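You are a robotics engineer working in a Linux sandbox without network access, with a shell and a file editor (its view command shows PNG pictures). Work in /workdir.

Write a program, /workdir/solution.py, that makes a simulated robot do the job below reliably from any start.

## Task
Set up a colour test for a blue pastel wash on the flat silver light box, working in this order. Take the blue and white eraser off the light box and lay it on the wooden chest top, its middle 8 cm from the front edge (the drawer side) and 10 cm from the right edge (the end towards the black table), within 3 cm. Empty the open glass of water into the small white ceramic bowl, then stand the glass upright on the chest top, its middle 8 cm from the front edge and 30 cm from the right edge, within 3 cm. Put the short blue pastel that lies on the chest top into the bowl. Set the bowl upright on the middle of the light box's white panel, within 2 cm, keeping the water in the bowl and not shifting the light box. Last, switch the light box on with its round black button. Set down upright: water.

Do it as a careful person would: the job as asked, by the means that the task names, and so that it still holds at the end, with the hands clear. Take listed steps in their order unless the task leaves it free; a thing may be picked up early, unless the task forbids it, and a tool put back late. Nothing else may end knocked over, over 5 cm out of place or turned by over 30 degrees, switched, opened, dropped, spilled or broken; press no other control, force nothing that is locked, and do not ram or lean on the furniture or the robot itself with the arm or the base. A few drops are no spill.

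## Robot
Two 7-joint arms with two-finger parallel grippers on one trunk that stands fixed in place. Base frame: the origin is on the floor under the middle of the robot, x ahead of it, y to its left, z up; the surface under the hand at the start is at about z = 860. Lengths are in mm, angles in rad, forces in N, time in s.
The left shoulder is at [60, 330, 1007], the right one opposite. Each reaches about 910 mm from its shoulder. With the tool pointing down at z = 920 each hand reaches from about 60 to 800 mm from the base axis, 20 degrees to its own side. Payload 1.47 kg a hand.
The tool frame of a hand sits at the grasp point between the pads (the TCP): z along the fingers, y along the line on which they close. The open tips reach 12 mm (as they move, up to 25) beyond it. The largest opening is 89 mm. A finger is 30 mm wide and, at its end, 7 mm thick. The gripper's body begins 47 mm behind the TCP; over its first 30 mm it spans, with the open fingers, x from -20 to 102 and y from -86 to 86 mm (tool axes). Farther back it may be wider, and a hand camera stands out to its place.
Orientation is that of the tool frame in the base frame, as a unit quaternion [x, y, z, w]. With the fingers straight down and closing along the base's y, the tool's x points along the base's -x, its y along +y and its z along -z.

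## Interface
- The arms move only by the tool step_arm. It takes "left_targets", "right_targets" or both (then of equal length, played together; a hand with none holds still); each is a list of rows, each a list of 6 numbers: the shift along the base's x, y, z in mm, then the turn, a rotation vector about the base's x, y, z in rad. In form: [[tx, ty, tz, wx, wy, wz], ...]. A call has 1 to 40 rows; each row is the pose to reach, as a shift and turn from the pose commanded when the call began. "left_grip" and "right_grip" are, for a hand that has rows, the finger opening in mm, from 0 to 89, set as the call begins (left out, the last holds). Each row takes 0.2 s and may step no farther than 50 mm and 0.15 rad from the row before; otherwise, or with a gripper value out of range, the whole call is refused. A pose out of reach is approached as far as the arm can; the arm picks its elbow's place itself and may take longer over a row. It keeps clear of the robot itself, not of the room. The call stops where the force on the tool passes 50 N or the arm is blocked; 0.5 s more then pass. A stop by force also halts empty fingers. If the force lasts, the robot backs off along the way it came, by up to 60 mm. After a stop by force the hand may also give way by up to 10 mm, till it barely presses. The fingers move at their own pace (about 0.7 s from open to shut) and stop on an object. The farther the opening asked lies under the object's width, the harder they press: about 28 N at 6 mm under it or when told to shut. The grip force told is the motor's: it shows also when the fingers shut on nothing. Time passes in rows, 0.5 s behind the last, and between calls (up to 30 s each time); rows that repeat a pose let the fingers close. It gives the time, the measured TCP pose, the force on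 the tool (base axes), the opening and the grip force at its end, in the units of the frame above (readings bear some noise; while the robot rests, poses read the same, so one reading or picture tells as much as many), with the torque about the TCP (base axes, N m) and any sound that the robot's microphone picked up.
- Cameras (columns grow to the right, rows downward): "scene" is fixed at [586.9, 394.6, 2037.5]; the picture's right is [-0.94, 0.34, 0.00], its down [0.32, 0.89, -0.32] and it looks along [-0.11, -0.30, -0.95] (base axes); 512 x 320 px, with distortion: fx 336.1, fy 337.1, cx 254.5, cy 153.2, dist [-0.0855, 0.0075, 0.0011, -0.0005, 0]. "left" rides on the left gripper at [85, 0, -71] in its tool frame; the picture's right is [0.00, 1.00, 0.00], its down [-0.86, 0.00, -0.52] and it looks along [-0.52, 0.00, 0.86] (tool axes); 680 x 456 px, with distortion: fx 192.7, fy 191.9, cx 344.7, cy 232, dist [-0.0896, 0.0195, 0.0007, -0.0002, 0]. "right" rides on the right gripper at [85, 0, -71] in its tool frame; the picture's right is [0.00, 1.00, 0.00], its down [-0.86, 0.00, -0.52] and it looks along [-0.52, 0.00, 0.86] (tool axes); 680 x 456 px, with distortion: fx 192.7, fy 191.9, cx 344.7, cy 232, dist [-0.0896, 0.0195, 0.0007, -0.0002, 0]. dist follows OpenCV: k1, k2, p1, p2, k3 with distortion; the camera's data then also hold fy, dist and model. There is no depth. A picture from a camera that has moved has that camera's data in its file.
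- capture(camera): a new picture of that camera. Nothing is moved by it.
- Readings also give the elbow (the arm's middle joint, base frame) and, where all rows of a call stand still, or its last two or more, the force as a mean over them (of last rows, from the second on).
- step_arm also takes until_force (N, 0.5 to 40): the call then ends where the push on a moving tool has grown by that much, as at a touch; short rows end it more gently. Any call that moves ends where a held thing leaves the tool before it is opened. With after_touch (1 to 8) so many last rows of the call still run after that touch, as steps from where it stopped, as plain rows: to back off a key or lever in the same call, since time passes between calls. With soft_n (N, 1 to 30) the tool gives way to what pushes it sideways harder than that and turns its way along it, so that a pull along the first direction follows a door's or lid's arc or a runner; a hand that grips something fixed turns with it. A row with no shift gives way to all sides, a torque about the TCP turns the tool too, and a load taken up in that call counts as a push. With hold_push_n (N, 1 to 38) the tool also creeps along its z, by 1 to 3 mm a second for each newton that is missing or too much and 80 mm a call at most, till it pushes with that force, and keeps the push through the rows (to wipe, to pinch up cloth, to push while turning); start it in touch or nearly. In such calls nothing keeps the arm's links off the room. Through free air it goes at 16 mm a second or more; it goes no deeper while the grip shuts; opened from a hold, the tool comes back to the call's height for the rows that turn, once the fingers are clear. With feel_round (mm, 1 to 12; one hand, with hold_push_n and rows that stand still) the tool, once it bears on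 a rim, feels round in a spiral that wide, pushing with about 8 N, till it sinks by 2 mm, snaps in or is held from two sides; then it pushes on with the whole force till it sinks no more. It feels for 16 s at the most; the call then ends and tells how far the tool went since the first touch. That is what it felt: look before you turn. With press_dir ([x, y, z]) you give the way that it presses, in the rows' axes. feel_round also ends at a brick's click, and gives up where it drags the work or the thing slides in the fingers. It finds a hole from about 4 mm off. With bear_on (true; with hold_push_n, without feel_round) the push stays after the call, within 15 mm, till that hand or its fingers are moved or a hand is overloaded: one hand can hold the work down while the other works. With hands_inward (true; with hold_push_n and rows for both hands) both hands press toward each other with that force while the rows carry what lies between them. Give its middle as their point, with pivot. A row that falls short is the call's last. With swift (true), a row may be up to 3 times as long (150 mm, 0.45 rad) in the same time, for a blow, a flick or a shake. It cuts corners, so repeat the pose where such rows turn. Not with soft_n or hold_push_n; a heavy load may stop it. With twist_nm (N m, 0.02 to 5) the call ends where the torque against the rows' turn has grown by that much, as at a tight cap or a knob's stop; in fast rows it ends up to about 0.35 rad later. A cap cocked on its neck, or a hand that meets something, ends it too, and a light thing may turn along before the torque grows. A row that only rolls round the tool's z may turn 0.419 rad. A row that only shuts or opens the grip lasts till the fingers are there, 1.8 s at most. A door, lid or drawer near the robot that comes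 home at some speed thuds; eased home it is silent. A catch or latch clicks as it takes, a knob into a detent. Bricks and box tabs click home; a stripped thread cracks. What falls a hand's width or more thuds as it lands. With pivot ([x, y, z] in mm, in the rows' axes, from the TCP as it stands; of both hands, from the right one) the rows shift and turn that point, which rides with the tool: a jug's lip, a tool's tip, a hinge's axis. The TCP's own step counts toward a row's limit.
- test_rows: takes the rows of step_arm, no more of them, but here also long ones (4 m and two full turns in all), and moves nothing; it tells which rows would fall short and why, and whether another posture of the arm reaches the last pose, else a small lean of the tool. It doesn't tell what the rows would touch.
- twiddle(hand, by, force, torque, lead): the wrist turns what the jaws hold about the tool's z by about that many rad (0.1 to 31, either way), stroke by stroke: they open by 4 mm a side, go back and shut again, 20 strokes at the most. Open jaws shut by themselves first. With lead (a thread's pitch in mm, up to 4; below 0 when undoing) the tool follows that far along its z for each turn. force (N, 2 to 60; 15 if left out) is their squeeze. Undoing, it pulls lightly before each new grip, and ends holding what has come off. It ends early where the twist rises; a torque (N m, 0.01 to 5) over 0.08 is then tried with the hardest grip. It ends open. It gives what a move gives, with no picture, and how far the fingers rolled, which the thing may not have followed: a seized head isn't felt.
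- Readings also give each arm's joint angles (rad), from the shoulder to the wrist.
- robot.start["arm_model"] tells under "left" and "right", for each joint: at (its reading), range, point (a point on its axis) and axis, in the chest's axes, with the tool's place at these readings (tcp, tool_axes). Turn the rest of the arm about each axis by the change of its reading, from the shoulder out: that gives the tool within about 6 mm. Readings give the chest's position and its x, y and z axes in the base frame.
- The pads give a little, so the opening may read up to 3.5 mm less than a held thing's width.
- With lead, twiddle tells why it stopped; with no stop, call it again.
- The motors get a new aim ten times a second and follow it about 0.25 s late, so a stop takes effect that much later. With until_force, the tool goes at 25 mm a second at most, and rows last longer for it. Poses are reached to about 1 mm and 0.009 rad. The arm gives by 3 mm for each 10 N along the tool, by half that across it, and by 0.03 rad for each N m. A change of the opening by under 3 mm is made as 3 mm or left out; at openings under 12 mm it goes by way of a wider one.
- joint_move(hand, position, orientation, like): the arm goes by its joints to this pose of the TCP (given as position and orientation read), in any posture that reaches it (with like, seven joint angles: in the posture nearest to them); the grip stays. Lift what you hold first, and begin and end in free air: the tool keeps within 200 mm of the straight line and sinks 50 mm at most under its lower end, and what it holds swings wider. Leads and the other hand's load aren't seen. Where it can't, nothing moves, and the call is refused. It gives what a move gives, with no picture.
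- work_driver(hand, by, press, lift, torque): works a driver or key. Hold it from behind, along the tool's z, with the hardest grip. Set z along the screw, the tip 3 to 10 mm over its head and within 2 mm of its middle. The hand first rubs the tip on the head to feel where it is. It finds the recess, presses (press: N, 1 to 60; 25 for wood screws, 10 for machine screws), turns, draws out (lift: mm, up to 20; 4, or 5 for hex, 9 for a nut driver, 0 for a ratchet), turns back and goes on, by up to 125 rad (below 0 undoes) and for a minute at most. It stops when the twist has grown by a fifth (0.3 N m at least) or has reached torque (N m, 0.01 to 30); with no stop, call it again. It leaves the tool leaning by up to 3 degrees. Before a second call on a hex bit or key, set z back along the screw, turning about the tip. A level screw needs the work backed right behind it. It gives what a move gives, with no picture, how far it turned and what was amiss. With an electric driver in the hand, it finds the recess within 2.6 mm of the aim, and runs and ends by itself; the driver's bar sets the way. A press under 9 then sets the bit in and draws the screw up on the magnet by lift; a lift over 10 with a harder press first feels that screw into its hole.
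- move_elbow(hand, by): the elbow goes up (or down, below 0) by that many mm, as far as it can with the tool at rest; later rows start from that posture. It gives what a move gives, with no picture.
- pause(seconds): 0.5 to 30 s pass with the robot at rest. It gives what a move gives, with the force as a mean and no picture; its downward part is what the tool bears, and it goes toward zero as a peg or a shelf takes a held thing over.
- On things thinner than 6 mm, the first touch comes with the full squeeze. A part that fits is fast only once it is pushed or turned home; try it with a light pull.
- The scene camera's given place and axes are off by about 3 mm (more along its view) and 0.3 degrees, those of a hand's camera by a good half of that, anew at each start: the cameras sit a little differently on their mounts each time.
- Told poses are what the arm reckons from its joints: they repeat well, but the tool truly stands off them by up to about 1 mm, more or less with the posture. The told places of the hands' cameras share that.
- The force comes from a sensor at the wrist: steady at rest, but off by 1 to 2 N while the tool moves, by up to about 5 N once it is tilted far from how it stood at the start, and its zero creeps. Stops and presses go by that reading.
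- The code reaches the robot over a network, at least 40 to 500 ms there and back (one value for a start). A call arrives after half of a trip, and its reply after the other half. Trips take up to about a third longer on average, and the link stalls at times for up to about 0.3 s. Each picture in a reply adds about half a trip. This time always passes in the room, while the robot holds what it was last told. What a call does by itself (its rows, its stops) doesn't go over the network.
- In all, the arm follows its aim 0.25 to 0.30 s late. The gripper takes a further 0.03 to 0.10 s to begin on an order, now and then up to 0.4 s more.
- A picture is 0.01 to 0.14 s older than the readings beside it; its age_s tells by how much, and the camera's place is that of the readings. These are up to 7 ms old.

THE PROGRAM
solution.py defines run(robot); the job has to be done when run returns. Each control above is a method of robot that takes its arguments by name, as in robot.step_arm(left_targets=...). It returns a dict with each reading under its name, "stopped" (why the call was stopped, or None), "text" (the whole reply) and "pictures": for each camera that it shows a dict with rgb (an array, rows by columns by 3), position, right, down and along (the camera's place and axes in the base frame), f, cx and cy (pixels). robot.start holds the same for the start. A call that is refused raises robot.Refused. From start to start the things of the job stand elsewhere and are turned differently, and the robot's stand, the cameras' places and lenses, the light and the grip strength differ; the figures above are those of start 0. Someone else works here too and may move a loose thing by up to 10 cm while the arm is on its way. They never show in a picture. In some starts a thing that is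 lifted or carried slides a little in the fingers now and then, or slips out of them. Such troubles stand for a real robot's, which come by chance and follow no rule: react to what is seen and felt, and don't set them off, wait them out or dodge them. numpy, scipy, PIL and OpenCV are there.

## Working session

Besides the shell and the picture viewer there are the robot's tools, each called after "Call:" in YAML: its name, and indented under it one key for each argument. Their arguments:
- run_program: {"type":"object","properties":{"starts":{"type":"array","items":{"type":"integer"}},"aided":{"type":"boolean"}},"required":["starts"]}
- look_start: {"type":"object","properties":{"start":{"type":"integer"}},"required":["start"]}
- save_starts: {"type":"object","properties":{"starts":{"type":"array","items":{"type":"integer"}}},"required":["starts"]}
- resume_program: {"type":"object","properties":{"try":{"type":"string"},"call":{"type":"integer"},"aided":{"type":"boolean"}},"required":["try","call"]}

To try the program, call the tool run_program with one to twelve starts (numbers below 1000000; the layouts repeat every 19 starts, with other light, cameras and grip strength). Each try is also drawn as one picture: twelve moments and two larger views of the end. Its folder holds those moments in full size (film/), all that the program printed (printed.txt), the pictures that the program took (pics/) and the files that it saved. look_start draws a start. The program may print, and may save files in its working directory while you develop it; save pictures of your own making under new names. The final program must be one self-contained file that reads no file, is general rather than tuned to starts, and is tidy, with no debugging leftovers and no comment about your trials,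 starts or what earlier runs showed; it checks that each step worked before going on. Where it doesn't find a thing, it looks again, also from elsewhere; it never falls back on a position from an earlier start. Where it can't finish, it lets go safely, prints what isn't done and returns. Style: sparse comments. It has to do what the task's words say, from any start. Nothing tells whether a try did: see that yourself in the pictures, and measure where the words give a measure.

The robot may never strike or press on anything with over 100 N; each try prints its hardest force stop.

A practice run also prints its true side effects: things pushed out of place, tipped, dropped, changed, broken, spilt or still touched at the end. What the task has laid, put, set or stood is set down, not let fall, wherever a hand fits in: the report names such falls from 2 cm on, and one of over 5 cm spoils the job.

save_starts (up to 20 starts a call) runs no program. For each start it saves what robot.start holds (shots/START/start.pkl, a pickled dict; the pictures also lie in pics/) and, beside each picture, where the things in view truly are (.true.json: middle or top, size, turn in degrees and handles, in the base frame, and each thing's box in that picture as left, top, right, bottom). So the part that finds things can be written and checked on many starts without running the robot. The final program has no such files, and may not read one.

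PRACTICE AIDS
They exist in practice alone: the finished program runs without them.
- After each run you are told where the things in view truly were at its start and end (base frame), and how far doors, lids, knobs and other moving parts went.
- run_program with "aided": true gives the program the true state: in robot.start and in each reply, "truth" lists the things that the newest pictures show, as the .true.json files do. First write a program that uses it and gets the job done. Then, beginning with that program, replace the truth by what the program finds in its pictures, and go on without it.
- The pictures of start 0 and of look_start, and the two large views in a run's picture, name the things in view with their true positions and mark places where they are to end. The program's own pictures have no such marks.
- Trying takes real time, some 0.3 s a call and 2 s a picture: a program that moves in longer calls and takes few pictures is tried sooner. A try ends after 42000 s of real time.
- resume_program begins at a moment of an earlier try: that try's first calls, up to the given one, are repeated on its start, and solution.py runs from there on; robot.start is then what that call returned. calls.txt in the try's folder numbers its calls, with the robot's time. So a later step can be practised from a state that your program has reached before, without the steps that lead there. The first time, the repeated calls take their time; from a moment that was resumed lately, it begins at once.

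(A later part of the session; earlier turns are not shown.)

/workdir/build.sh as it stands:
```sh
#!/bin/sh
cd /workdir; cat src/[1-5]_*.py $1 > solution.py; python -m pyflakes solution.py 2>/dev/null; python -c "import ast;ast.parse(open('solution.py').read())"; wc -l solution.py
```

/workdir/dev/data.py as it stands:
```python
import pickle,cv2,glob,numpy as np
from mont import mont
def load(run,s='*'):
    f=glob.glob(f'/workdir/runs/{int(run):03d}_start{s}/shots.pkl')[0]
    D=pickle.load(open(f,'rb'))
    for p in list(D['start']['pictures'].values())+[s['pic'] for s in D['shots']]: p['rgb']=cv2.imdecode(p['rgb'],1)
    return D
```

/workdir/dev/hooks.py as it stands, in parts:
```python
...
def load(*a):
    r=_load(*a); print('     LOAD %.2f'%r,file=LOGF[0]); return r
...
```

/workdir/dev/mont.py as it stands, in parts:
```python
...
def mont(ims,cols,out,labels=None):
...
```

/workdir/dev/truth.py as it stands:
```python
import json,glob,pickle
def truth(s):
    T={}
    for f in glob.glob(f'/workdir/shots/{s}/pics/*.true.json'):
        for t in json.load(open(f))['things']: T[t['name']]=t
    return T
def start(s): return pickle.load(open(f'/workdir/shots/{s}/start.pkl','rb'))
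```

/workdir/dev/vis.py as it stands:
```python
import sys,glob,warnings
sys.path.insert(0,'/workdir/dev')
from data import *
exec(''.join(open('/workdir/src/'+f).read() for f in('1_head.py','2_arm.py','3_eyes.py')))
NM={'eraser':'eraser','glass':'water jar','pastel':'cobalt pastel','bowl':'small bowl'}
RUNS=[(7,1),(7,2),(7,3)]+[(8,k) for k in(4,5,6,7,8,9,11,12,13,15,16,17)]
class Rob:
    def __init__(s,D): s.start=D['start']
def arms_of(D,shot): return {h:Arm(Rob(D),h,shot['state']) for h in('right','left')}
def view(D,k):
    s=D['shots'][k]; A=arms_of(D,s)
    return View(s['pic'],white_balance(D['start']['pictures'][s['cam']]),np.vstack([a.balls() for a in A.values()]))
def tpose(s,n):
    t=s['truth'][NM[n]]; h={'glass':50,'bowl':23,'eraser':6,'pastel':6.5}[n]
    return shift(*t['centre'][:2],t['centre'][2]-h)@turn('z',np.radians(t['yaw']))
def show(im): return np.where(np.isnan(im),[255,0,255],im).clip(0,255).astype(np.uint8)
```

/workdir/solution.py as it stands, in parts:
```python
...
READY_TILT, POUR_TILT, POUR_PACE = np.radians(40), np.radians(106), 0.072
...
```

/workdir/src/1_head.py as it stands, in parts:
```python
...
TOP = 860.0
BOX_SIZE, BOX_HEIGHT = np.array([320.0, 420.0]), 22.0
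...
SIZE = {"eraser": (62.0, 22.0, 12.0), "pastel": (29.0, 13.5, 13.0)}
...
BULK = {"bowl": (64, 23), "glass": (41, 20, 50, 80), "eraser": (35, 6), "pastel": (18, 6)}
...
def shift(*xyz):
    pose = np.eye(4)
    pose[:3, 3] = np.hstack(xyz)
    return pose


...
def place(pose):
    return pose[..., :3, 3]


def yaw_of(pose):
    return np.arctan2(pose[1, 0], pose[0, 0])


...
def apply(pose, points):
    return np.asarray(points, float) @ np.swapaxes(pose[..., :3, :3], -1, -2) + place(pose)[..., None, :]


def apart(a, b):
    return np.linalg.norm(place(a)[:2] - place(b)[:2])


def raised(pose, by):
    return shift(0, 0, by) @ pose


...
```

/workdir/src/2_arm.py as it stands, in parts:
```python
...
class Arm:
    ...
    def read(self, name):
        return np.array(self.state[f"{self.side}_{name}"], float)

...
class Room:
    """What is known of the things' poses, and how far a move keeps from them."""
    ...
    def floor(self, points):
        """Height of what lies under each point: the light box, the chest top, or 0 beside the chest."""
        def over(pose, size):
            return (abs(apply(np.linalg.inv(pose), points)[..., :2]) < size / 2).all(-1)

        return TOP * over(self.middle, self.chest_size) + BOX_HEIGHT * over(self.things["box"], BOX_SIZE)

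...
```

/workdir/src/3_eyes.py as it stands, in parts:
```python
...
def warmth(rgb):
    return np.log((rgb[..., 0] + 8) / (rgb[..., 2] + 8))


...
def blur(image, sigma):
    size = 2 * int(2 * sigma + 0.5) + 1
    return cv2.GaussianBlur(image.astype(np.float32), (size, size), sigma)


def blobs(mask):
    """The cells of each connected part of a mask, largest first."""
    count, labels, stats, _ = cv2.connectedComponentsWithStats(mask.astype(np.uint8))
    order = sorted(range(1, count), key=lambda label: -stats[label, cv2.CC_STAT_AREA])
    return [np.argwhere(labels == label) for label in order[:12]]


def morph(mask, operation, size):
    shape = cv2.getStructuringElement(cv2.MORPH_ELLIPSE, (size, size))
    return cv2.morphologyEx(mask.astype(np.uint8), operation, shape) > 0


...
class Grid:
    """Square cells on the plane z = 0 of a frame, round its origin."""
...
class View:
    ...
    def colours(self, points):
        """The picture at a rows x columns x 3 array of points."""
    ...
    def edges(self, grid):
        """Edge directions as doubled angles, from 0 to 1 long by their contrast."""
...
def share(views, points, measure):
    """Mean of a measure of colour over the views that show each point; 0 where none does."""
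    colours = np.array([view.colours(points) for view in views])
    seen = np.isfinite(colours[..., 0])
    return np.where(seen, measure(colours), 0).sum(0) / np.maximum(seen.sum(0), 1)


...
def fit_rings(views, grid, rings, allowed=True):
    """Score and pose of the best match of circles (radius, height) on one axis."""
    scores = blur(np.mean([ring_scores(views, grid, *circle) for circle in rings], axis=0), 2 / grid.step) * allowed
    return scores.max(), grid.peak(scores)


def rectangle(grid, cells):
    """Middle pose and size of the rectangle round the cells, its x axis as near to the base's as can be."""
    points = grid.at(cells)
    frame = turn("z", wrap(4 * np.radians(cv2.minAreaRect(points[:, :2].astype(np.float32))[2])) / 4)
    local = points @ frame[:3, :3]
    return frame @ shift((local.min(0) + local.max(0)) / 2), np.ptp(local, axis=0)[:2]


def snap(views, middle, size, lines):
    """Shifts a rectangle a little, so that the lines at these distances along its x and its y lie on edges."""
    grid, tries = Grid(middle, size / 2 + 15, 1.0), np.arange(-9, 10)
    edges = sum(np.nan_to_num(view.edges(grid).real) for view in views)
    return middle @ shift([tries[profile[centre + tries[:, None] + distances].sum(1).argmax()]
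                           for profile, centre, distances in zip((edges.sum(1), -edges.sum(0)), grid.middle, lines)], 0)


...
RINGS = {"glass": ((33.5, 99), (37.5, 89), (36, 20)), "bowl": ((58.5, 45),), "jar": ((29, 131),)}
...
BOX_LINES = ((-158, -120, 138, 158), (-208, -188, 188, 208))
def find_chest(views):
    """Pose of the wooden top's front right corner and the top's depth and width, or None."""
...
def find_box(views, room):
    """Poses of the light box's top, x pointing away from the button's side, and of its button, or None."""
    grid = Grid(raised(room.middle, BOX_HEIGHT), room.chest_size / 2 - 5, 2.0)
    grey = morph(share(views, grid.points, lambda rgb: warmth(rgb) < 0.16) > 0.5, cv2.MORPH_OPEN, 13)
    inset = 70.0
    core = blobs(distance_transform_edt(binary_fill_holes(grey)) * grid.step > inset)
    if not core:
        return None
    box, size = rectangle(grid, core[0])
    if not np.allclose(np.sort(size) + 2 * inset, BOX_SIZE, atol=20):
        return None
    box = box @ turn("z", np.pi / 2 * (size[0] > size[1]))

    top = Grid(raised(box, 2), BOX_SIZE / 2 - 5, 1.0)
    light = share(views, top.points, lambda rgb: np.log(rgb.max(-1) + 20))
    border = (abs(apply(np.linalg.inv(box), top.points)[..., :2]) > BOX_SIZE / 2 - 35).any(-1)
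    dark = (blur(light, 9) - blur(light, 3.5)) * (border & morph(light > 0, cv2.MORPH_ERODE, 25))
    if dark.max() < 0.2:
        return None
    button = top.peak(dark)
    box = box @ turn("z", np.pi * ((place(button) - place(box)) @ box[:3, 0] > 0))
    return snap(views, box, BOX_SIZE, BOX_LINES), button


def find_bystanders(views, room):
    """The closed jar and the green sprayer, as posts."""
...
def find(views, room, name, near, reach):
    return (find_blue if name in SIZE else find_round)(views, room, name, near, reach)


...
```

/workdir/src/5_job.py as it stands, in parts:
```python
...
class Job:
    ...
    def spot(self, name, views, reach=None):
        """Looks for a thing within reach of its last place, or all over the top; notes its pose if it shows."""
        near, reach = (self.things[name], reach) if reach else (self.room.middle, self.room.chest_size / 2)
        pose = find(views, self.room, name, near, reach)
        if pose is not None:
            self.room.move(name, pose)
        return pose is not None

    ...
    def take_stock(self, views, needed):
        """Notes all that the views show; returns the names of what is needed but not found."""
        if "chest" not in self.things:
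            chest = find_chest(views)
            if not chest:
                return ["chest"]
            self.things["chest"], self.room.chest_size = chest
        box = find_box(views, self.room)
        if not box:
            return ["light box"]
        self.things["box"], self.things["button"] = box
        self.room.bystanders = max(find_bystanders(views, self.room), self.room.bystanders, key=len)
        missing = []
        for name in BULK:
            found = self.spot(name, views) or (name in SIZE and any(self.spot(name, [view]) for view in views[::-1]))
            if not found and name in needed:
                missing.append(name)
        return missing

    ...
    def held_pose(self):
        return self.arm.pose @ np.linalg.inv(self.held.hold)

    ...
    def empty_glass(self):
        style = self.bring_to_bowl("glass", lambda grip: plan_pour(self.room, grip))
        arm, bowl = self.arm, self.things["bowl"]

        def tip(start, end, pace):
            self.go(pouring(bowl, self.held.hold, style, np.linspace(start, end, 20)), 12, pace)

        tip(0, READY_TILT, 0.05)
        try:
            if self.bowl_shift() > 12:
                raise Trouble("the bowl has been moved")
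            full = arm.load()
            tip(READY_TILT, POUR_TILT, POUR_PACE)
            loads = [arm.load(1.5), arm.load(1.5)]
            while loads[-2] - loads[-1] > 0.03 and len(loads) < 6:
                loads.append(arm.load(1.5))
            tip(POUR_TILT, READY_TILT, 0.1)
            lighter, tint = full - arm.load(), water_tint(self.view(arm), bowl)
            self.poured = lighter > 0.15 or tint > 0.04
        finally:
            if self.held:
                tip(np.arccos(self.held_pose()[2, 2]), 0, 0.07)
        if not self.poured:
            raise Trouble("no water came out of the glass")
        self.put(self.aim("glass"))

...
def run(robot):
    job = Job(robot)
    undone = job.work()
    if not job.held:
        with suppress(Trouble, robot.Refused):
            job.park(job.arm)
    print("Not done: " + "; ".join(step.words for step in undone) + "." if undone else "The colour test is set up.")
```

View /tmp/c.png

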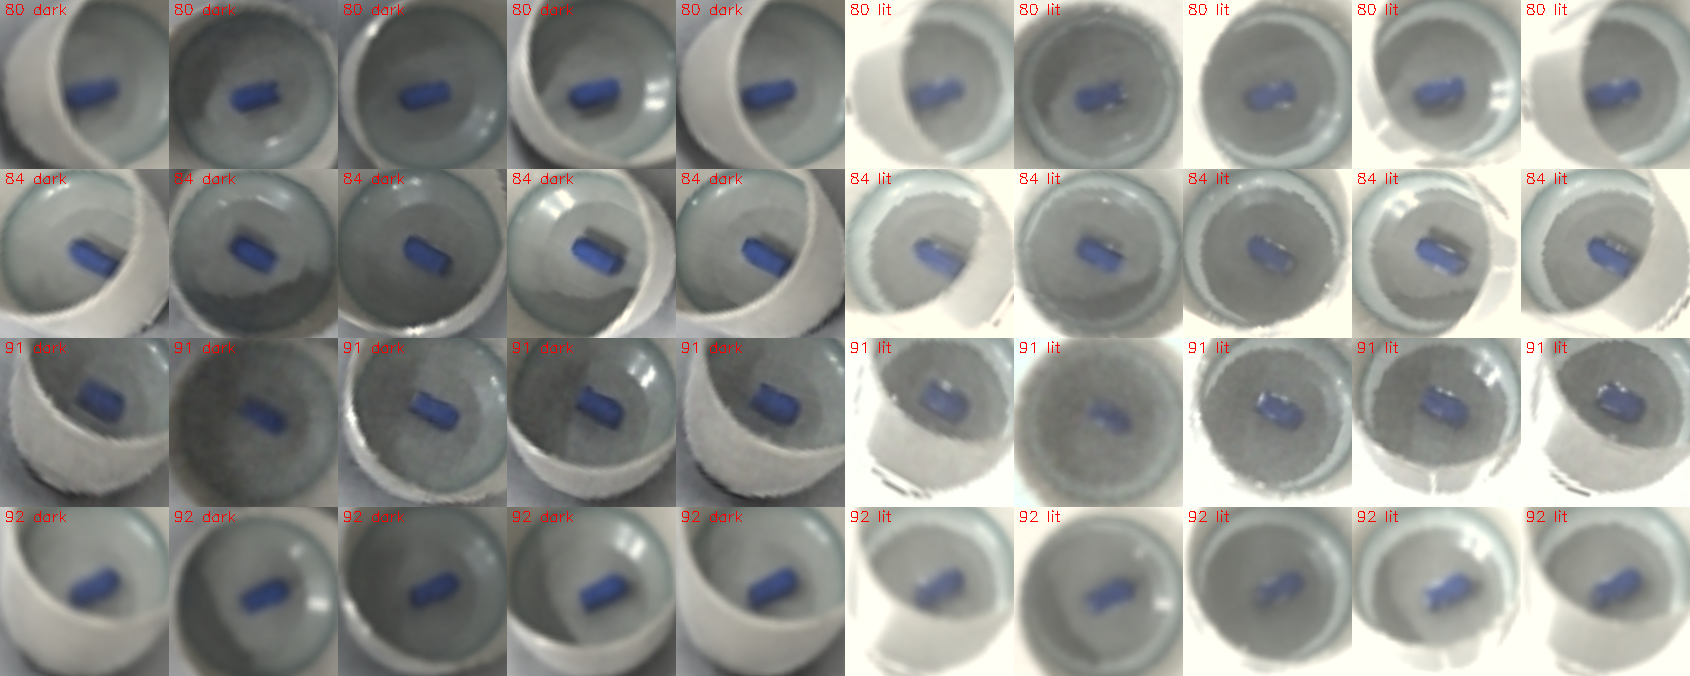

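```bash
cd /workdir/dev && cat > t_lit2.py <<'EOF'
from vis import *
warnings.simplefilter('ignore')
run=int(sys.argv[1]); ims=[];L=[]
for st in sorted(int(f.split('start')[1]) for f in glob.glob(f'/workdir/runs/{run:03d}_start*')):
    D=load(run,st); S=D['shots']
    kl=[k for k,s in enumerate(S) if 'switch_on' in s['stack']]
    V0=[view(D,k) for k in range(5)]
    room=Room([]); room.things['chest'],room.chest_size=find_chest(V0); room.things['box']=find_box(V0,room)[0]
    for tag,ks in (('first',range(5)),('dark',range(kl[0]-5,kl[0])),('lit',range(kl[-1]+1,kl[-1]+6))):
        views=[view(D,k) for k in ks]
        grid = Grid(raised(room.middle, BOX_HEIGHT), room.chest_size / 2 - 5, 2.0)
        grey = morph(share(views, grid.points, lambda rgb: warmth(rgb) < 0.16) > 0.5, cv2.MORPH_OPEN, 13)
        core = blobs(distance_transform_edt(binary_fill_holes(grey)) * grid.step > 70)
        box,size=rectangle(grid,core[0])
        top = Grid(raised(box, 2), BOX_SIZE / 2 - 5, 1.0)
        light = share(views, top.points, lambda rgb: np.log(rgb.max(-1) + 20))
        border = (abs(apply(np.linalg.inv(box), top.points)[..., :2]) > BOX_SIZE / 2 - 35).any(-1)
        dark = (blur(light, 9) - blur(light, 3.5)) * (border & morph(light > 0, cv2.MORPH_ERODE, 25))
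        fp=[]
        for n in ('bowl','glass'):
            m=0; t=tpose(S[ks[-1]],n)
            for lev in (0,22):
                G=Grid(raised(room.middle,lev),room.chest_size/2,1.5)
                ok=(room.floor(G.points)==TOP+lev)&(np.linalg.norm(G.points[...,:2]-place(t)[:2],axis=-1)>20)
                m=max(m,fit_rings(views,G,RINGS[n],ok)[0])
            fp.append(round(float(m),2))
        w=np.nanmedian([warmth(v.colours(Grid(room.things['box'],(110,170),5.).points)) for v in views],axis=(1,2))
        print(st,tag,np.round(size+140),'button %.2f'%dark.max(),'false bowl/glass',fp,'panel warmth',np.round(w,2))
        if st in(84,93): ims+=[show(np.nanmean([v.colours(grid.points) for v in views],0)),show(np.dstack([grey*255.]*3))]; L+=[f'{st} {tag}']*2
mont(ims,4,'/tmp/c.png',L)
EOF
python t_lit2.py 13
```

```text
78 first [313. 413.] button 0.50 false bowl/glass [0.26, 0.18] panel warmth [-0.01 -0.03 -0.02 -0.01 -0.01]
78 dark [313. 410.] button 0.51 false bowl/glass [0.34, 0.18] panel warmth [-0.01 -0.03 -0.01 -0.01 -0.01]
78 lit [315. 414.] button 0.31 false bowl/glass [0.25, 0.18] panel warmth [0.07 0.05 0.1  0.09 0.1 ]
79 first [313. 412.] button 0.33 false bowl/glass [0.26, 0.18] panel warmth [-0.01 -0.03 -0.02 -0.01 -0.01]
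79 dark [313. 414.] button 0.40 false bowl/glass [0.34, 0.18] panel warmth [-0.01 -0.03 -0.02 -0.01 -0.01]
79 lit [314. 415.] button 0.26 false bowl/glass [0.25, 0.17] panel warmth [0.07 0.04 0.06 0.06 0.06]
80 first [314. 412.] button 0.58 false bowl/glass [0.26, 0.17] panel warmth [-0.02 -0.03 -0.02 -0.02 -0.02]
80 dark [314. 412.] button 0.58 false bowl/glass [0.34, 0.18] panel warmth [-0.01 -0.03 -0.02 -0.02 -0.01]
80 lit [316. 414.] button 0.35 false bowl/glass [0.26, 0.18] panel warmth [0.09 0.06 0.09 0.09 0.08]
82 first [318. 416.] button 0.63 false bowl/glass [0.28, 0.17] panel warmth [-0.01 -0.02 -0.02 -0.02 -0.02]
82 dark [318. 416.] button 0.64 false bowl/glass [0.36, 0.17] panel warmth [-0.01 -0.02 -0.02 -0.01 -0.01]
82 lit [318. 418.] button 0.38 false bowl/glass [0.26, 0.18] panel warmth [0.06 0.04 0.06 0.06 0.06]
83 first [316. 414.] button 0.58 false bowl/glass [0.26, 0.18] panel warmth [-0.02 -0.03 -0.02 -0.02 -0.02]
83 dark [316. 416.] button 0.59 false bowl/glass [0.34, 0.18] panel warmth [-0.01 -0.03 -0.02 -0.02 -0.01]
83 lit [318. 416.] button 0.35 false bowl/glass [0.28, 0.18] panel warmth [0.06 0.04 0.06 0.06 0.06]
84 first [310. 423.] button 0.48 false bowl/glass [0.31, 0.19] panel warmth [-0.01 -0.03 -0.02 -0.01 -0.01]
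84 dark [311. 413.] button 0.45 false bowl/glass [0.31, 0.19] panel warmth [-0.   -0.03 -0.01 -0.   -0.01]
84 lit [311. 520.] button 0.13 false bowl/glass [0.23, 0.19] panel warmth [0.13 0.04 0.13 0.13 0.12]
87 first [310. 406.] button 0.55 false bowl/glass [0.26, 0.18] panel warmth [-0.02 -0.02 -0.03 -0.02 -0.02]
87 dark [312. 408.] button 0.55 false bowl/glass [0.33, 0.18] panel warmth [-0.02 -0.02 -0.03 -0.02 -0.02]
87 lit [315. 414.] button 0.34 false bowl/glass [0.25, 0.18] panel warmth [0.08 0.08 0.01 0.01 0.  ]
88 first [317. 417.] button 0.52 false bowl/glass [0.26, 0.17] panel warmth [-0.01 -0.01 -0.02 -0.02 -0.02]
88 dark [318. 414.] button 0.53 false bowl/glass [0.33, 0.18] panel warmth [-0.01 -0.01 -0.02 -0.01 -0.01]
88 lit [320. 419.] button 0.33 false bowl/glass [0.25, 0.18] panel warmth [0.07 0.06 0.06 0.07 0.07]
89 first [314. 414.] button 0.61 false bowl/glass [0.24, 0.16] panel warmth [-0.01 -0.02 -0.02 -0.01 -0.01]
89 dark [314. 414.] button 0.60 false bowl/glass [0.31, 0.17] panel warmth [-0.01 -0.01 -0.02 -0.01 -0.01]
89 lit [317. 415.] button 0.36 false bowl/glass [0.25, 0.18] panel warmth [0.08 0.12 0.08 0.08 0.08]
91 first [316. 414.] button 0.62 false bowl/glass [0.25, 0.18] panel warmth [-0.02 -0.02 -0.03 -0.02 -0.02]
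91 dark [316. 414.] button 0.60 false bowl/glass [0.33, 0.18] panel warmth [-0.02 -0.01 -0.02 -0.02 -0.02]
91 lit [318. 416.] button 0.37 false bowl/glass [0.27, 0.17] panel warmth [ 0.02 -0.05  0.02  0.02  0.02]
92 first [312. 407.] button 0.51 false bowl/glass [0.28, 0.19] panel warmth [-0.01 -0.01 -0.01 -0.01 -0.01]
92 dark [312. 409.] button 0.52 false bowl/glass [0.36, 0.18] panel warmth [-0.   -0.01 -0.01 -0.   -0.  ]
92 lit [314. 410.] button 0.33 false bowl/glass [0.25, 0.19] panel warmth [0.06 0.08 0.06 0.06 0.06]
93 first [316. 416.] button 0.64 false bowl/glass [0.25, 0.16] panel warmth [-0.01 -0.02 -0.03 -0.02 -0.02]
93 dark [318. 416.] button 0.65 false bowl/glass [0.34, 0.18] panel warmth [-0.02 -0.02 -0.03 -0.02 -0.02]
93 lit [318. 418.] button 0.38 false bowl/glass [0.24, 0.19] panel warmth [0.1  0.05 0.1  0.1  0.1 ]
```

View /tmp/c.png

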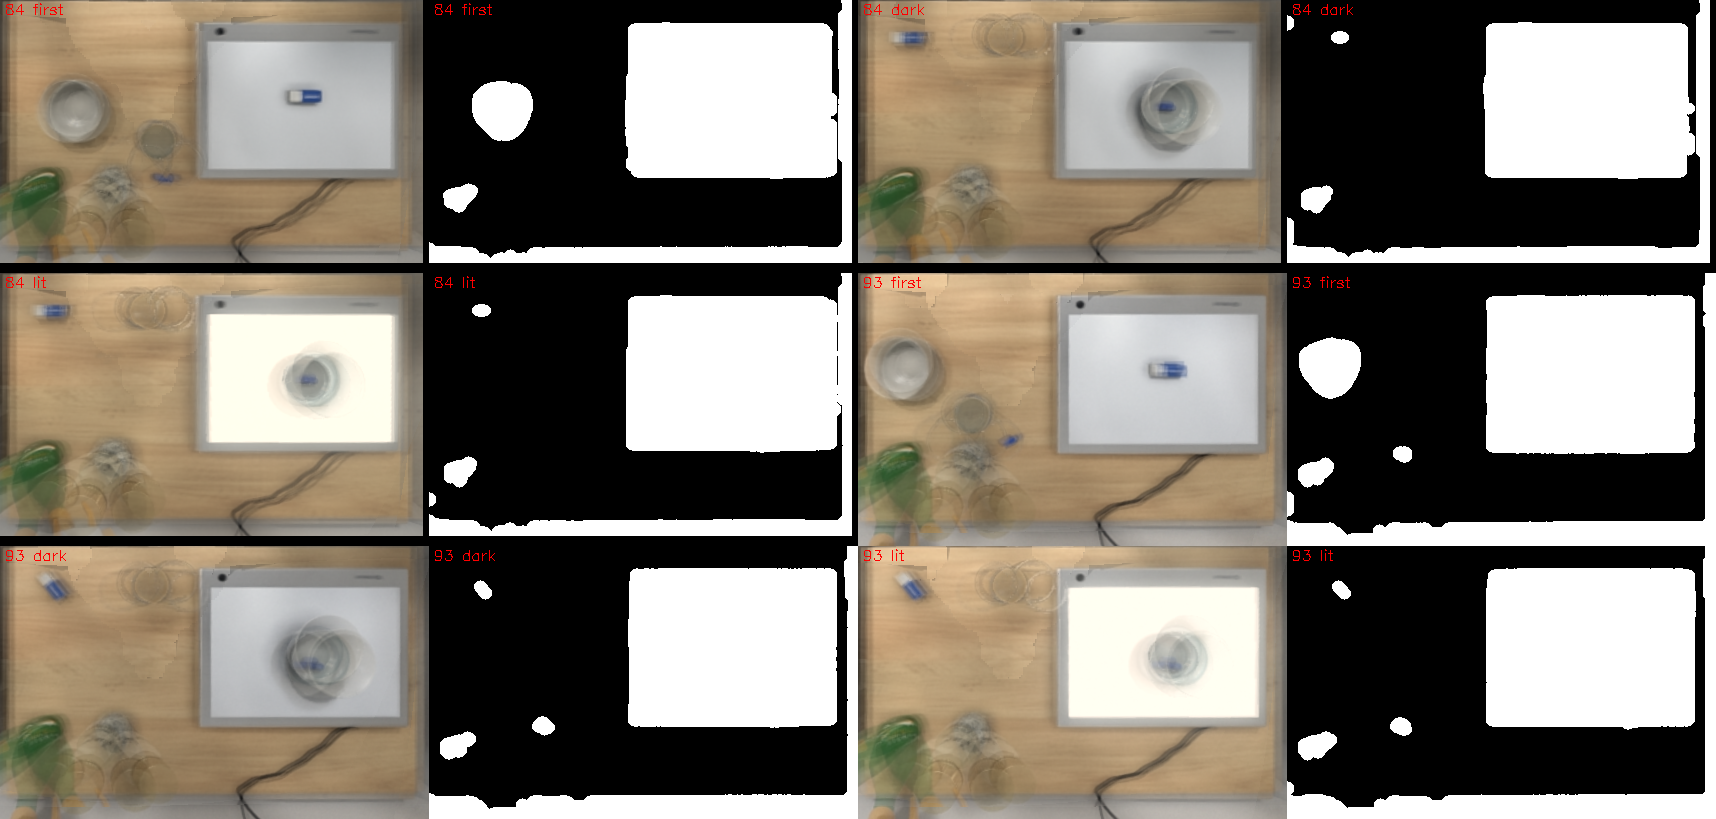

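```bash
cd /workdir && python - <<'EOF'
p='src/3_eyes.py'; s=open(p).read()
old=s[s.index('def snap('):s.index('    edges = sum(np.nan_to_num(view.edges(grid).real)')]
s=s.replace(old,'''def snap(views, middle, size, lines, reach=9):
    """Shifts a rectangle a little, so that the lines at these distances along its x and its y lie on edges."""
    grid, tries = Grid(middle, size / 2 + reach + 6, 1.0), np.arange(-reach, reach + 1)
''')
s=s.replace('''    inset = 70.0
    core = blobs(distance_transform_edt(binary_fill_holes(grey)) * grid.step > inset)
''','''    inset = 70.0
    core = blobs(distance_transform_edt(np.pad(binary_fill_holes(grey), 1))[1:-1, 1:-1] * grid.step > inset)
''')
s=s.replace('''    if not np.allclose(np.sort(size) + 2 * inset, BOX_SIZE, atol=20):
        return None
''','''    # Near an edge of the top, the box's grey can run into that of the room and seem too large.
    surplus = np.sort(size) + 2 * inset - BOX_SIZE
    if surplus.min() < -25 or surplus.max() > 50:
        return None
''')
s=s.replace("return snap(views, box, BOX_SIZE, BOX_LINES), button","return snap(views, box, BOX_SIZE, BOX_LINES, int(max(15 + surplus.max() / 2, 9))), button")
open(p,'w').write(s)
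EOF
sed -n '/^def find_box/,/^def find_bystanders/p' src/3_eyes.py
cd dev && cat > t_box2.py <<'EOF'
from vis import *
warnings.simplefilter('ignore')
_share=share
def merged(views,points,measure):
    r=_share(views,points,measure)
    if MERGE is not None and r.max()<=1.0: r=np.where(points[...,1]>MERGE[0],np.where(points[...,0]>MERGE[1],1,r),r)
    return r
share=merged
for f in sorted(sum([glob.glob(f'/workdir/runs/{int(r):03d}_start*') for r in sys.argv[1:]],[])):
    run,st=int(f.split('/')[-1][:3]),int(f.split('start')[1])
    D=load(run,st); S=D['shots']; MERGE=None
    V=[view(D,k) for k in range(5)]
    room=Room([]); room.things['chest'],room.chest_size=find_chest(V)
    T=S[5]['truth']; tb=np.array(T['light box']['centre']); bt=tb[:2]+(-140,-165)
    out=[]
    for MERGE in (None,(tb[1]+190,0),(tb[1]+190,tb[0]-20)):
        b=find_box(V,room)
        out.append('NONE' if not b else '%s %.1f b%.0f'%(np.round(place(b[0])[:2]-tb[:2]).astype(int),np.degrees(yaw_of(b[0])),np.linalg.norm(place(b[1])[:2]-bt)))
    print(run,st,'chest',np.round(place(room.things['chest'])[:2]-tb[:2]+(210,610)).astype(int),np.round(room.chest_size).astype(int),'|',' | '.join(out),flush=True)
EOF
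export OMP_NUM_THREADS=1; (python t_box2.py 12 > /tmp/o1 & python t_box2.py 13 > /tmp/o2; wait); cat /tmp/o1 /tmp/o2
```

```text
def find_box(views, room):
    """Poses of the light box's top, x pointing away from the button's side, and of its button, or None."""
    grid = Grid(raised(room.middle, BOX_HEIGHT), room.chest_size / 2 - 5, 2.0)
    grey = morph(share(views, grid.points, lambda rgb: warmth(rgb) < 0.16) > 0.5, cv2.MORPH_OPEN, 13)
    inset = 70.0
    core = blobs(distance_transform_edt(np.pad(binary_fill_holes(grey), 1))[1:-1, 1:-1] * grid.step > inset)
    if not core:
        return None
    box, size = rectangle(grid, core[0])
    # Near an edge of the top, the box's grey can run into that of the room and seem too large.
    surplus = np.sort(size) + 2 * inset - BOX_SIZE
    if surplus.min() < -25 or surplus.max() > 50:
        return None
    box = box @ turn("z", np.pi / 2 * (size[0] > size[1]))

    top = Grid(raised(box, 2), BOX_SIZE / 2 - 5, 1.0)
    light = share(views, top.points, lambda rgb: np.log(rgb.max(-1) + 20))
    border = (abs(apply(np.linalg.inv(box), top.points)[..., :2]) > BOX_SIZE / 2 - 35).any(-1)
    dark = (blur(light, 9) - blur(light, 3.5)) * (border & morph(light > 0, cv2.MORPH_ERODE, 25))
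    if dark.max() < 0.2:
        return None
    button = top.peak(dark)
    box = box @ turn("z", np.pi * ((place(button) - place(box)) @ box[:3, 0] > 0))
    return snap(views, box, BOX_SIZE, BOX_LINES, int(max(15 + surplus.max() / 2, 9))), button


def find_bystanders(views, room):
12 57 chest [6 5] [524 859] | [-2  5] -0.2 b4 | [-2  5] -0.2 b4 | [-2  5] -0.2 b4
12 58 chest [7 0] [519 858] | [1 1] 0.4 b2 | [1 1] 0.4 b2 | [1 1] 0.4 b2
12 62 chest [11  2] [520 858] | [7 1] 0.0 b6 | [7 1] 0.0 b6 | [7 1] 0.0 b6
12 63 chest [6 1] [521 858] | [2 1] 0.0 b3 | [2 1] 0.0 b3 | [2 1] 0.0 b3
12 64 chest [2 2] [516 848] | [-4 -8] 0.0 b3 | [-4 -8] 0.0 b3 | [-4 -8] 0.0 b3
12 65 chest [4 2] [537 852] | [-1 -2] 0.0 b1 | [-1 -2] 0.0 b1 | [-1 -2] 0.0 b1
12 66 chest [2 2] [521 860] | [-1  3] -0.4 b3 | [-1  3] -0.4 b3 | [-1  3] -0.4 b3
12 67 chest [2 4] [520 859] | [-1  2] 0.0 b2 | [-1  2] 0.0 b2 | [-1  2] 0.0 b2
12 69 chest [9 2] [543 855] | [2 1] -0.2 b2 | [2 1] -0.2 b2 | [2 1] -0.2 b2
12 71 chest [3 0] [517 859] | [-1  1] 0.0 b3 | [-1  1] 0.0 b3 | [-1  1] 0.0 b3
12 74 chest [3 0] [548 861] | [-1  2] 0.0 b2 | [-1  2] 0.0 b2 | [-1  2] 0.0 b2
12 75 chest [4 2] [519 860] | [0 2] 0.0 b3 | [0 2] 0.0 b3 | [0 2] 0.0 b3
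13 78 chest [4 1] [517 855] | [ 0 -3] -0.5 b2 | [ 0 -3] -0.5 b2 | [ 0 -3] -0.5 b2
13 79 chest [5 3] [533 855] | [2 0] -1.0 b3 | [2 0] -1.0 b3 | [2 0] -1.0 b3
13 80 chest [6 0] [518 856] | [ 1 -2] 0.0 b3 | [ 1 -2] 0.0 b3 | [ 1 -2] 0.0 b3
13 82 chest [6 0] [520 863] | [2 1] 0.0 b3 | [2 1] 0.0 b3 | [2 1] 0.0 b3
13 83 chest [6 2] [520 862] | [2 2] 0.0 b4 | [2 2] 0.0 b4 | [2 2] 0.0 b4
13 84 chest [3 0] [533 851] | [-1 -1] -0.5 b2 | [-1 -1] -0.5 b2 | [-1 -1] -0.5 b2
13 87 chest [5 2] [516 849] | [ 0 -2] 0.0 b2 | [ 0 -2] 0.0 b2 | [ 0 -2] 0.0 b2
13 88 chest [8 0] [553 863] | [5 3] -0.7 b4 | [5 3] -0.7 b4 | [5 3] -0.7 b4
13 89 chest [8 0] [536 858] | [0 1] 0.5 b3 | [0 1] 0.5 b3 | [0 1] 0.5 b3
13 91 chest [5 4] [524 858] | [1 2] 0.0 b3 | [1 2] 0.0 b3 | [1 2] 0.0 b3
13 92 chest [11 -2] [542 852] | [ 0 -3] -0.1 b3 | [ 0 -3] -0.1 b3 | [ 0 -3] -0.1 b3
13 93 chest [6 2] [552 863] | [2 4] 0.0 b5 | [2 4] 0.0 b5 | [2 4] 0.0 b5
```

```bash
cd /workdir/dev && sed -i 's/^share=merged/import vis; vis.share=merged/' t_box2.py && export OMP_NUM_THREADS=1; (python t_box2.py 12 > /tmp/o1 & python t_box2.py 13 > /tmp/o2; wait); cat /tmp/o1 /tmp/o2 | sed 's/chest[^|]*//'
```

```text
12 57 | [-2  5] -0.2 b4 | [-2  5] -0.1 b4 | [-2  5] -0.2 b4
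12 58 | [1 1] 0.4 b2 | [1 1] 0.4 b2 | [1 1] 0.4 b2
12 62 | [7 1] 0.0 b6 | [7 1] 0.0 b6 | [7 1] 0.0 b6
12 63 | [2 1] 0.0 b3 | [2 1] 0.0 b3 | [2 1] 0.0 b3
12 64 | [-4 -8] 0.0 b3 | [-2 -8] 0.0 b3 | [-3 -8] 0.5 b3
12 65 | [-1 -2] 0.0 b1 | [-1 -2] 0.0 b1 | [-1 -2] 0.0 b1
12 66 | [-1  3] -0.4 b3 | [-1  3] -0.4 b3 | [-1  3] -0.4 b3
12 67 | [-1  2] 0.0 b2 | [-1  2] 0.0 b2 | [-1  2] 0.0 b2
12 69 | [2 1] -0.2 b2 | [2 0] -0.1 b2 | [2 1] -0.2 b2
12 71 | [-1  1] 0.0 b3 | [-1  1] 0.0 b3 | [-1  1] 0.0 b3
12 74 | [-1  2] 0.0 b2 | [-1  3] 0.0 b2 | [-1  3] 0.0 b2
12 75 | [0 2] 0.0 b3 | [0 2] 0.0 b3 | [0 2] 0.0 b3
13 78 | [ 0 -3] -0.5 b2 | [ 0 -3] -0.4 b1 | [ 0 -3] -0.5 b1
13 79 | [2 0] -1.0 b3 | [2 0] -0.9 b3 | [2 0] -1.0 b3
13 80 | [ 1 -2] 0.0 b3 | [ 1 -2] 0.0 b3 | [ 1 -2] 0.0 b3
13 82 | [2 1] 0.0 b3 | [2 1] 0.0 b3 | [2 1] 0.0 b3
13 83 | [2 2] 0.0 b4 | [2 2] 0.0 b4 | [2 2] 0.0 b4
13 84 | [-1 -1] -0.5 b2 | [-1  0] -0.4 b2 | [-1  0] -0.5 b2
13 87 | [ 0 -2] 0.0 b2 | [ 0 -2] 0.0 b2 | [ 0 -2] 0.0 b2
13 88 | [5 3] -0.7 b4 | [5 3] -0.6 b5 | [5 3] -0.7 b5
13 89 | [0 1] 0.5 b3 | [0 1] 0.5 b3 | [0 1] 0.5 b3
13 91 | [1 2] 0.0 b3 | [1 2] 0.0 b3 | [1 2] 0.0 b3
13 92 | [ 0 -3] -0.1 b3 | [ 0 -3] -0.1 b3 | [ 0 -3] -0.1 b3
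13 93 | [2 4] 0.0 b5 | [2 4] 0.0 b5 | [2 4] 0.0 b5
```

```bash
cd /workdir && python - <<'EOF'
p='src/5_job.py'; s=open(p).read()
old=s[s.index('        box = find_box(views, self.room)\n'):s.index('            found = self.spot(name, views) or')]
new='''        box = find_box(views, self.room)
        if box:
            self.things["box"], self.things["button"] = box
        elif not self.lit:
            return ["light box"]
        self.room.bystanders = max(find_bystanders(views, self.room), self.room.bystanders, key=len)
        missing = []
        for name in BULK:
            if name == "pastel" and self.lit:  # the panel's glare washes its colour out
                continue
'''
s=s.replace(old,new); open(p,'w').write(s)
EOF
./build.sh dev/hooks.py; ls shots | wc -l; cd dev && cat > t_stress.py <<'EOF'
from vis import *
import vis
warnings.simplefilter('ignore')
rng=np.random.default_rng(int(sys.argv[1]))
def spoil(rgb,P):
    x=rgb.astype(np.float32); g=x.mean(-1,keepdims=True)
    x=(g+(x-g)*P['sat'])*P['gain']*P['cast']
    if P['blur']>0.3: x=cv2.GaussianBlur(x,(0,0),P['blur'])
    return (x+rng.normal(0,P['noise'],x.shape)).clip(0,255).astype(np.uint8)
for f in sorted(sum([glob.glob(f'/workdir/runs/{int(r):03d}_start*') for r in sys.argv[1:]],[])):
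    run,st=int(f.split('/')[-1][:3]),int(f.split('start')[1])
    D=load(run,st); S=D['shots'][:6]; raw=[s['pic']['rgb'] for s in S]; raw0={c:D['start']['pictures'][c]['rgb'] for c in('left','right')}
    T=S[5]['truth']; tb=np.array(T['light box']['centre'])
    for rep in range(3):
        P={c:dict(sat=rng.uniform(.8,1.2),gain=rng.uniform(.75,1.3),cast=rng.uniform(.92,1.08,3).astype(np.float32),blur=rng.uniform(0,.9),noise=rng.uniform(0,3)) if rep else dict(sat=1,gain=1,cast=1,blur=0,noise=0) for c in raw0}
        for c in raw0: D['start']['pictures'][c]['rgb']=spoil(raw0[c],P[c])
        for s,r in zip(S,raw): s['pic']['rgb']=spoil(r,P[s['cam']])
        V=[view(D,k) for k in range(5)]
        tag='%d %d '%(run,st)+' '.join('%s%.2f'%(k[0],v) for k,v in P['right'].items() if k!='cast')
        if not rep:
            G=Grid(shift(tb[0]-60,tb[1]-420,860),(130,170),5.)
            C=np.array([v.colours(G.points) for v in V[2:]]); tag+=' woodwarm %.2f red %.0f'%(np.nanmedian(warmth(C)),np.nanmedian(C[...,0]))
        room=Room([]); c=find_chest(V)
        if not c: print(tag,'NO CHEST'); continue
        room.things['chest'],room.chest_size=c; b=find_box(V,room)
        if not b: print(tag,'NO BOX'); continue
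        room.things['box']=b[0]; room.bystanders=find_bystanders(V,room)
        e={'chest':np.linalg.norm(place(c[0])[:2]-tb[:2]+(210,610)),'box':np.linalg.norm(place(b[0])[:2]-tb[:2])}
        for n in BULK:
            p=find(V,room,n,room.middle,room.chest_size/2)
            if p is None and n in SIZE:
                p=next((q for q in (find([v],room,n,room.middle,room.chest_size/2) for v in V[::-1]) if q is not None),None)
            e[n]=999 if p is None else apart(p,tpose(S[5],n))
            if p is not None: room.things[n]=p
        bad={k:round(v) for k,v in e.items() if v>12}
        if bad or not rep or len(room.bystanders)<2 or abs(c[1][1]-858)>20: print(tag,bad,len(room.bystanders),np.round(c[1]),flush=True)
EOF
export OMP_NUM_THREADS=1; (timeout 560 python t_stress.py 12 10 > /tmp/o1 & timeout 560 python t_stress.py 13 11 > /tmp/o2; wait); cat /tmp/o1 /tmp/o2 | sed 's/s1.00 g1.00 b0.00 n0.00//'
```

```text
1292 solution.py
20
10 20  woodwarm 0.43 red 169 {} 2 [519. 862.]
10 21  woodwarm 0.43 red 179 {} 2 [522. 864.]
10 22  woodwarm 0.42 red 173 {} 2 [531. 847.]
10 23  woodwarm 0.43 red 177 {} 2 [519. 859.]
10 24  woodwarm 0.43 red 157 {} 2 [518. 860.]
10 25  woodwarm 0.44 red 152 {} 2 [516. 850.]
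10 26  woodwarm 0.42 red 169 {} 2 [520. 848.]
10 30  woodwarm 0.43 red 163 {} 2 [519. 858.]
10 32  woodwarm 0.41 red 169 {} 2 [534. 856.]
10 34  woodwarm 0.42 red 147 {} 2 [524. 865.]
10 35  woodwarm 0.43 red 167 {} 2 [553. 862.]
10 37  woodwarm 0.43 red 150 {} 2 [519. 859.]
12 57  woodwarm 0.43 red 165 {} 2 [524. 859.]
12 58  woodwarm 0.43 red 152 {} 2 [519. 858.]
12 62  woodwarm 0.42 red 180 {} 2 [520. 858.]
12 63  woodwarm 0.44 red 172 {} 2 [521. 858.]
12 64  woodwarm 0.42 red 155 {} 2 [516. 848.]
12 65  woodwarm 0.41 red 179 {} 2 [537. 852.]
12 66  woodwarm 0.41 red 153 {} 2 [521. 860.]
12 67  woodwarm 0.43 red 162 {} 2 [520. 859.]
12 69  woodwarm 0.42 red 171 {} 2 [543. 855.]
12 71  woodwarm 0.43 red 154 {} 2 [517. 859.]
12 74  woodwarm 0.43 red 146 {} 2 [548. 861.]
12 75  woodwarm 0.43 red 154 {} 2 [519. 860.]
11 21  woodwarm 0.43 red 179 {} 2 [522. 864.]
11 22  woodwarm 0.42 red 173 {} 2 [530. 848.]
11 23  woodwarm 0.43 red 177 {} 2 [519. 859.]
11 25  woodwarm 0.44 red 152 {} 2 [516. 850.]
11 26  woodwarm 0.43 red 170 {} 2 [520. 848.]
11 30  woodwarm 0.43 red 163 {} 2 [519. 858.]
11 40  woodwarm 0.43 red 186 {} 2 [519. 857.]
11 41  woodwarm 0.40 red 165 {} 2 [543. 861.]
11 42  woodwarm 0.43 red 156 {} 2 [516. 854.]
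11 44  woodwarm 0.43 red 167 {} 2 [517. 857.]
11 45  woodwarm 0.43 red 150 {} 2 [519. 860.]
11 49  woodwarm 0.42 red 161 {} 2 [550. 860.]
13 78  woodwarm 0.44 red 169 {} 2 [517. 855.]
13 79  woodwarm 0.43 red 164 {} 2 [533. 855.]
13 80  woodwarm 0.42 red 174 {} 2 [518. 856.]
13 82  woodwarm 0.43 red 184 {} 2 [520. 863.]
13 83  woodwarm 0.42 red 160 {} 2 [520. 862.]
13 84  woodwarm 0.43 red 191 {} 2 [533. 851.]
13 87  woodwarm 0.42 red 174 {} 2 [516. 849.]
13 88  woodwarm 0.42 red 178 {} 2 [553. 863.]
13 89  woodwarm 0.43 red 170 {} 2 [536. 858.]
13 91  woodwarm 0.42 red 179 {} 2 [524. 858.]
13 92  woodwarm 0.43 red 174 {} 2 [542. 852.]
13 93  woodwarm 0.41 red 183 {} 2 [552. 863.]
```

```bash
cd /workdir && python - <<'EOF'
p='src/5_job.py'; s=open(p).read()
s=s.replace("""        tip(0, READY_TILT, 0.05)
        try:
""","""        try:
            tip(0, READY_TILT, 0.05)
""")
s=s.replace("tip(np.arccos(self.held_pose()[2, 2]), 0, 0.07)","tip(np.arccos(min(self.held_pose()[2, 2], 1)), 0, 0.07)")
s=s.replace("""    if not job.held:
        with suppress""","""    if job.held:
        print(f"Still holding the {job.held.name}: there is no safe place for it.")
    else:
        with suppress""")
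open(p,'w').write(s)
EOF
./build.sh && grep -n "truth\|open(\|pickle\|imwrite\|start [0-9]" solution.py; awk 'length>125' solution.py | wc -l
python - <<'EOF'
import ast,re
s=open('/workdir/solution.py').read(); t=ast.parse(s)
names=[n.name for n in ast.walk(t) if isinstance(n,(ast.FunctionDef,ast.ClassDef))]+[x.id for n in t.body if isinstance(n,ast.Assign) for x in ast.walk(n.targets[0]) if isinstance(x,ast.Name)]
print('unused:',[n for n in names if len(re.findall(r'\b'+n+r'\b',s))<2])
EOF
grep -n "#" solution.py | grep -v -- "----"; cd dev; export OMP_NUM_THREADS=1; (timeout 550 python mock.py 'range(0,19,2)' > /tmp/o1 2>&1 & timeout 550 python mock.py 'range(1,19,2)' > /tmp/o2 2>&1; wait); cut -c1-22 /tmp/o1 /tmp/o2 | tr '\n' ';'
```

```text
1230 solution.py
1
unused: []
19:# Balls that cover a thing: their radius and their heights above its foot.
27:# Rounds of viewpoints, measured from the chest top's front and right edges.
168:        # The elbow is neither folded nor stretched, and the wrist stays off its straight, singular posture.
570:# Edges of the light box's frame and panel, from its middle along its x and its y.
596:    # Near an edge of the top, the box's grey can run into that of the room and seem too large.
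641:        # Seen at a slant, a small error in the camera's height shifts the rim; its known size sets that right.
695:            # From above the glass shows many circles; the rim is the one with none outside it.
735:                # Leaning fingers take the thing near their lowest corner, which all but touches the ground.
953:            if name == "pastel" and self.lit:  # the panel's glare washes its colour out
0 0 ok 28s n95 take:l2;2 0 ok 34s n92 take:l2;4 0 ok 23s n94 take:l2;6 0 ok 30s n95 take:l2;8 0 ok 23s n93 take:l2;10 0 ok 20s n95 take:l;12 0 ok 20s n95 take:l;14 0 ok 13s n94 take:l;16 0 ok 13s n95 take:l;18 0 ok 29s n92 take:l;1 0 ok 13s n95 take:l2;3 0 ok 45s n94 take:l2;5 0 ok 18s n91 take:l2;7 0 ok 22s n94 take:l3;9 0 ok 23s n93 take:l4;11 0 ok 29s n93 take:l;13 0 ok 14s n93 take:l;15 0 ok 13s n92 take:l;17 0 ok 23s n94 take:l;
```

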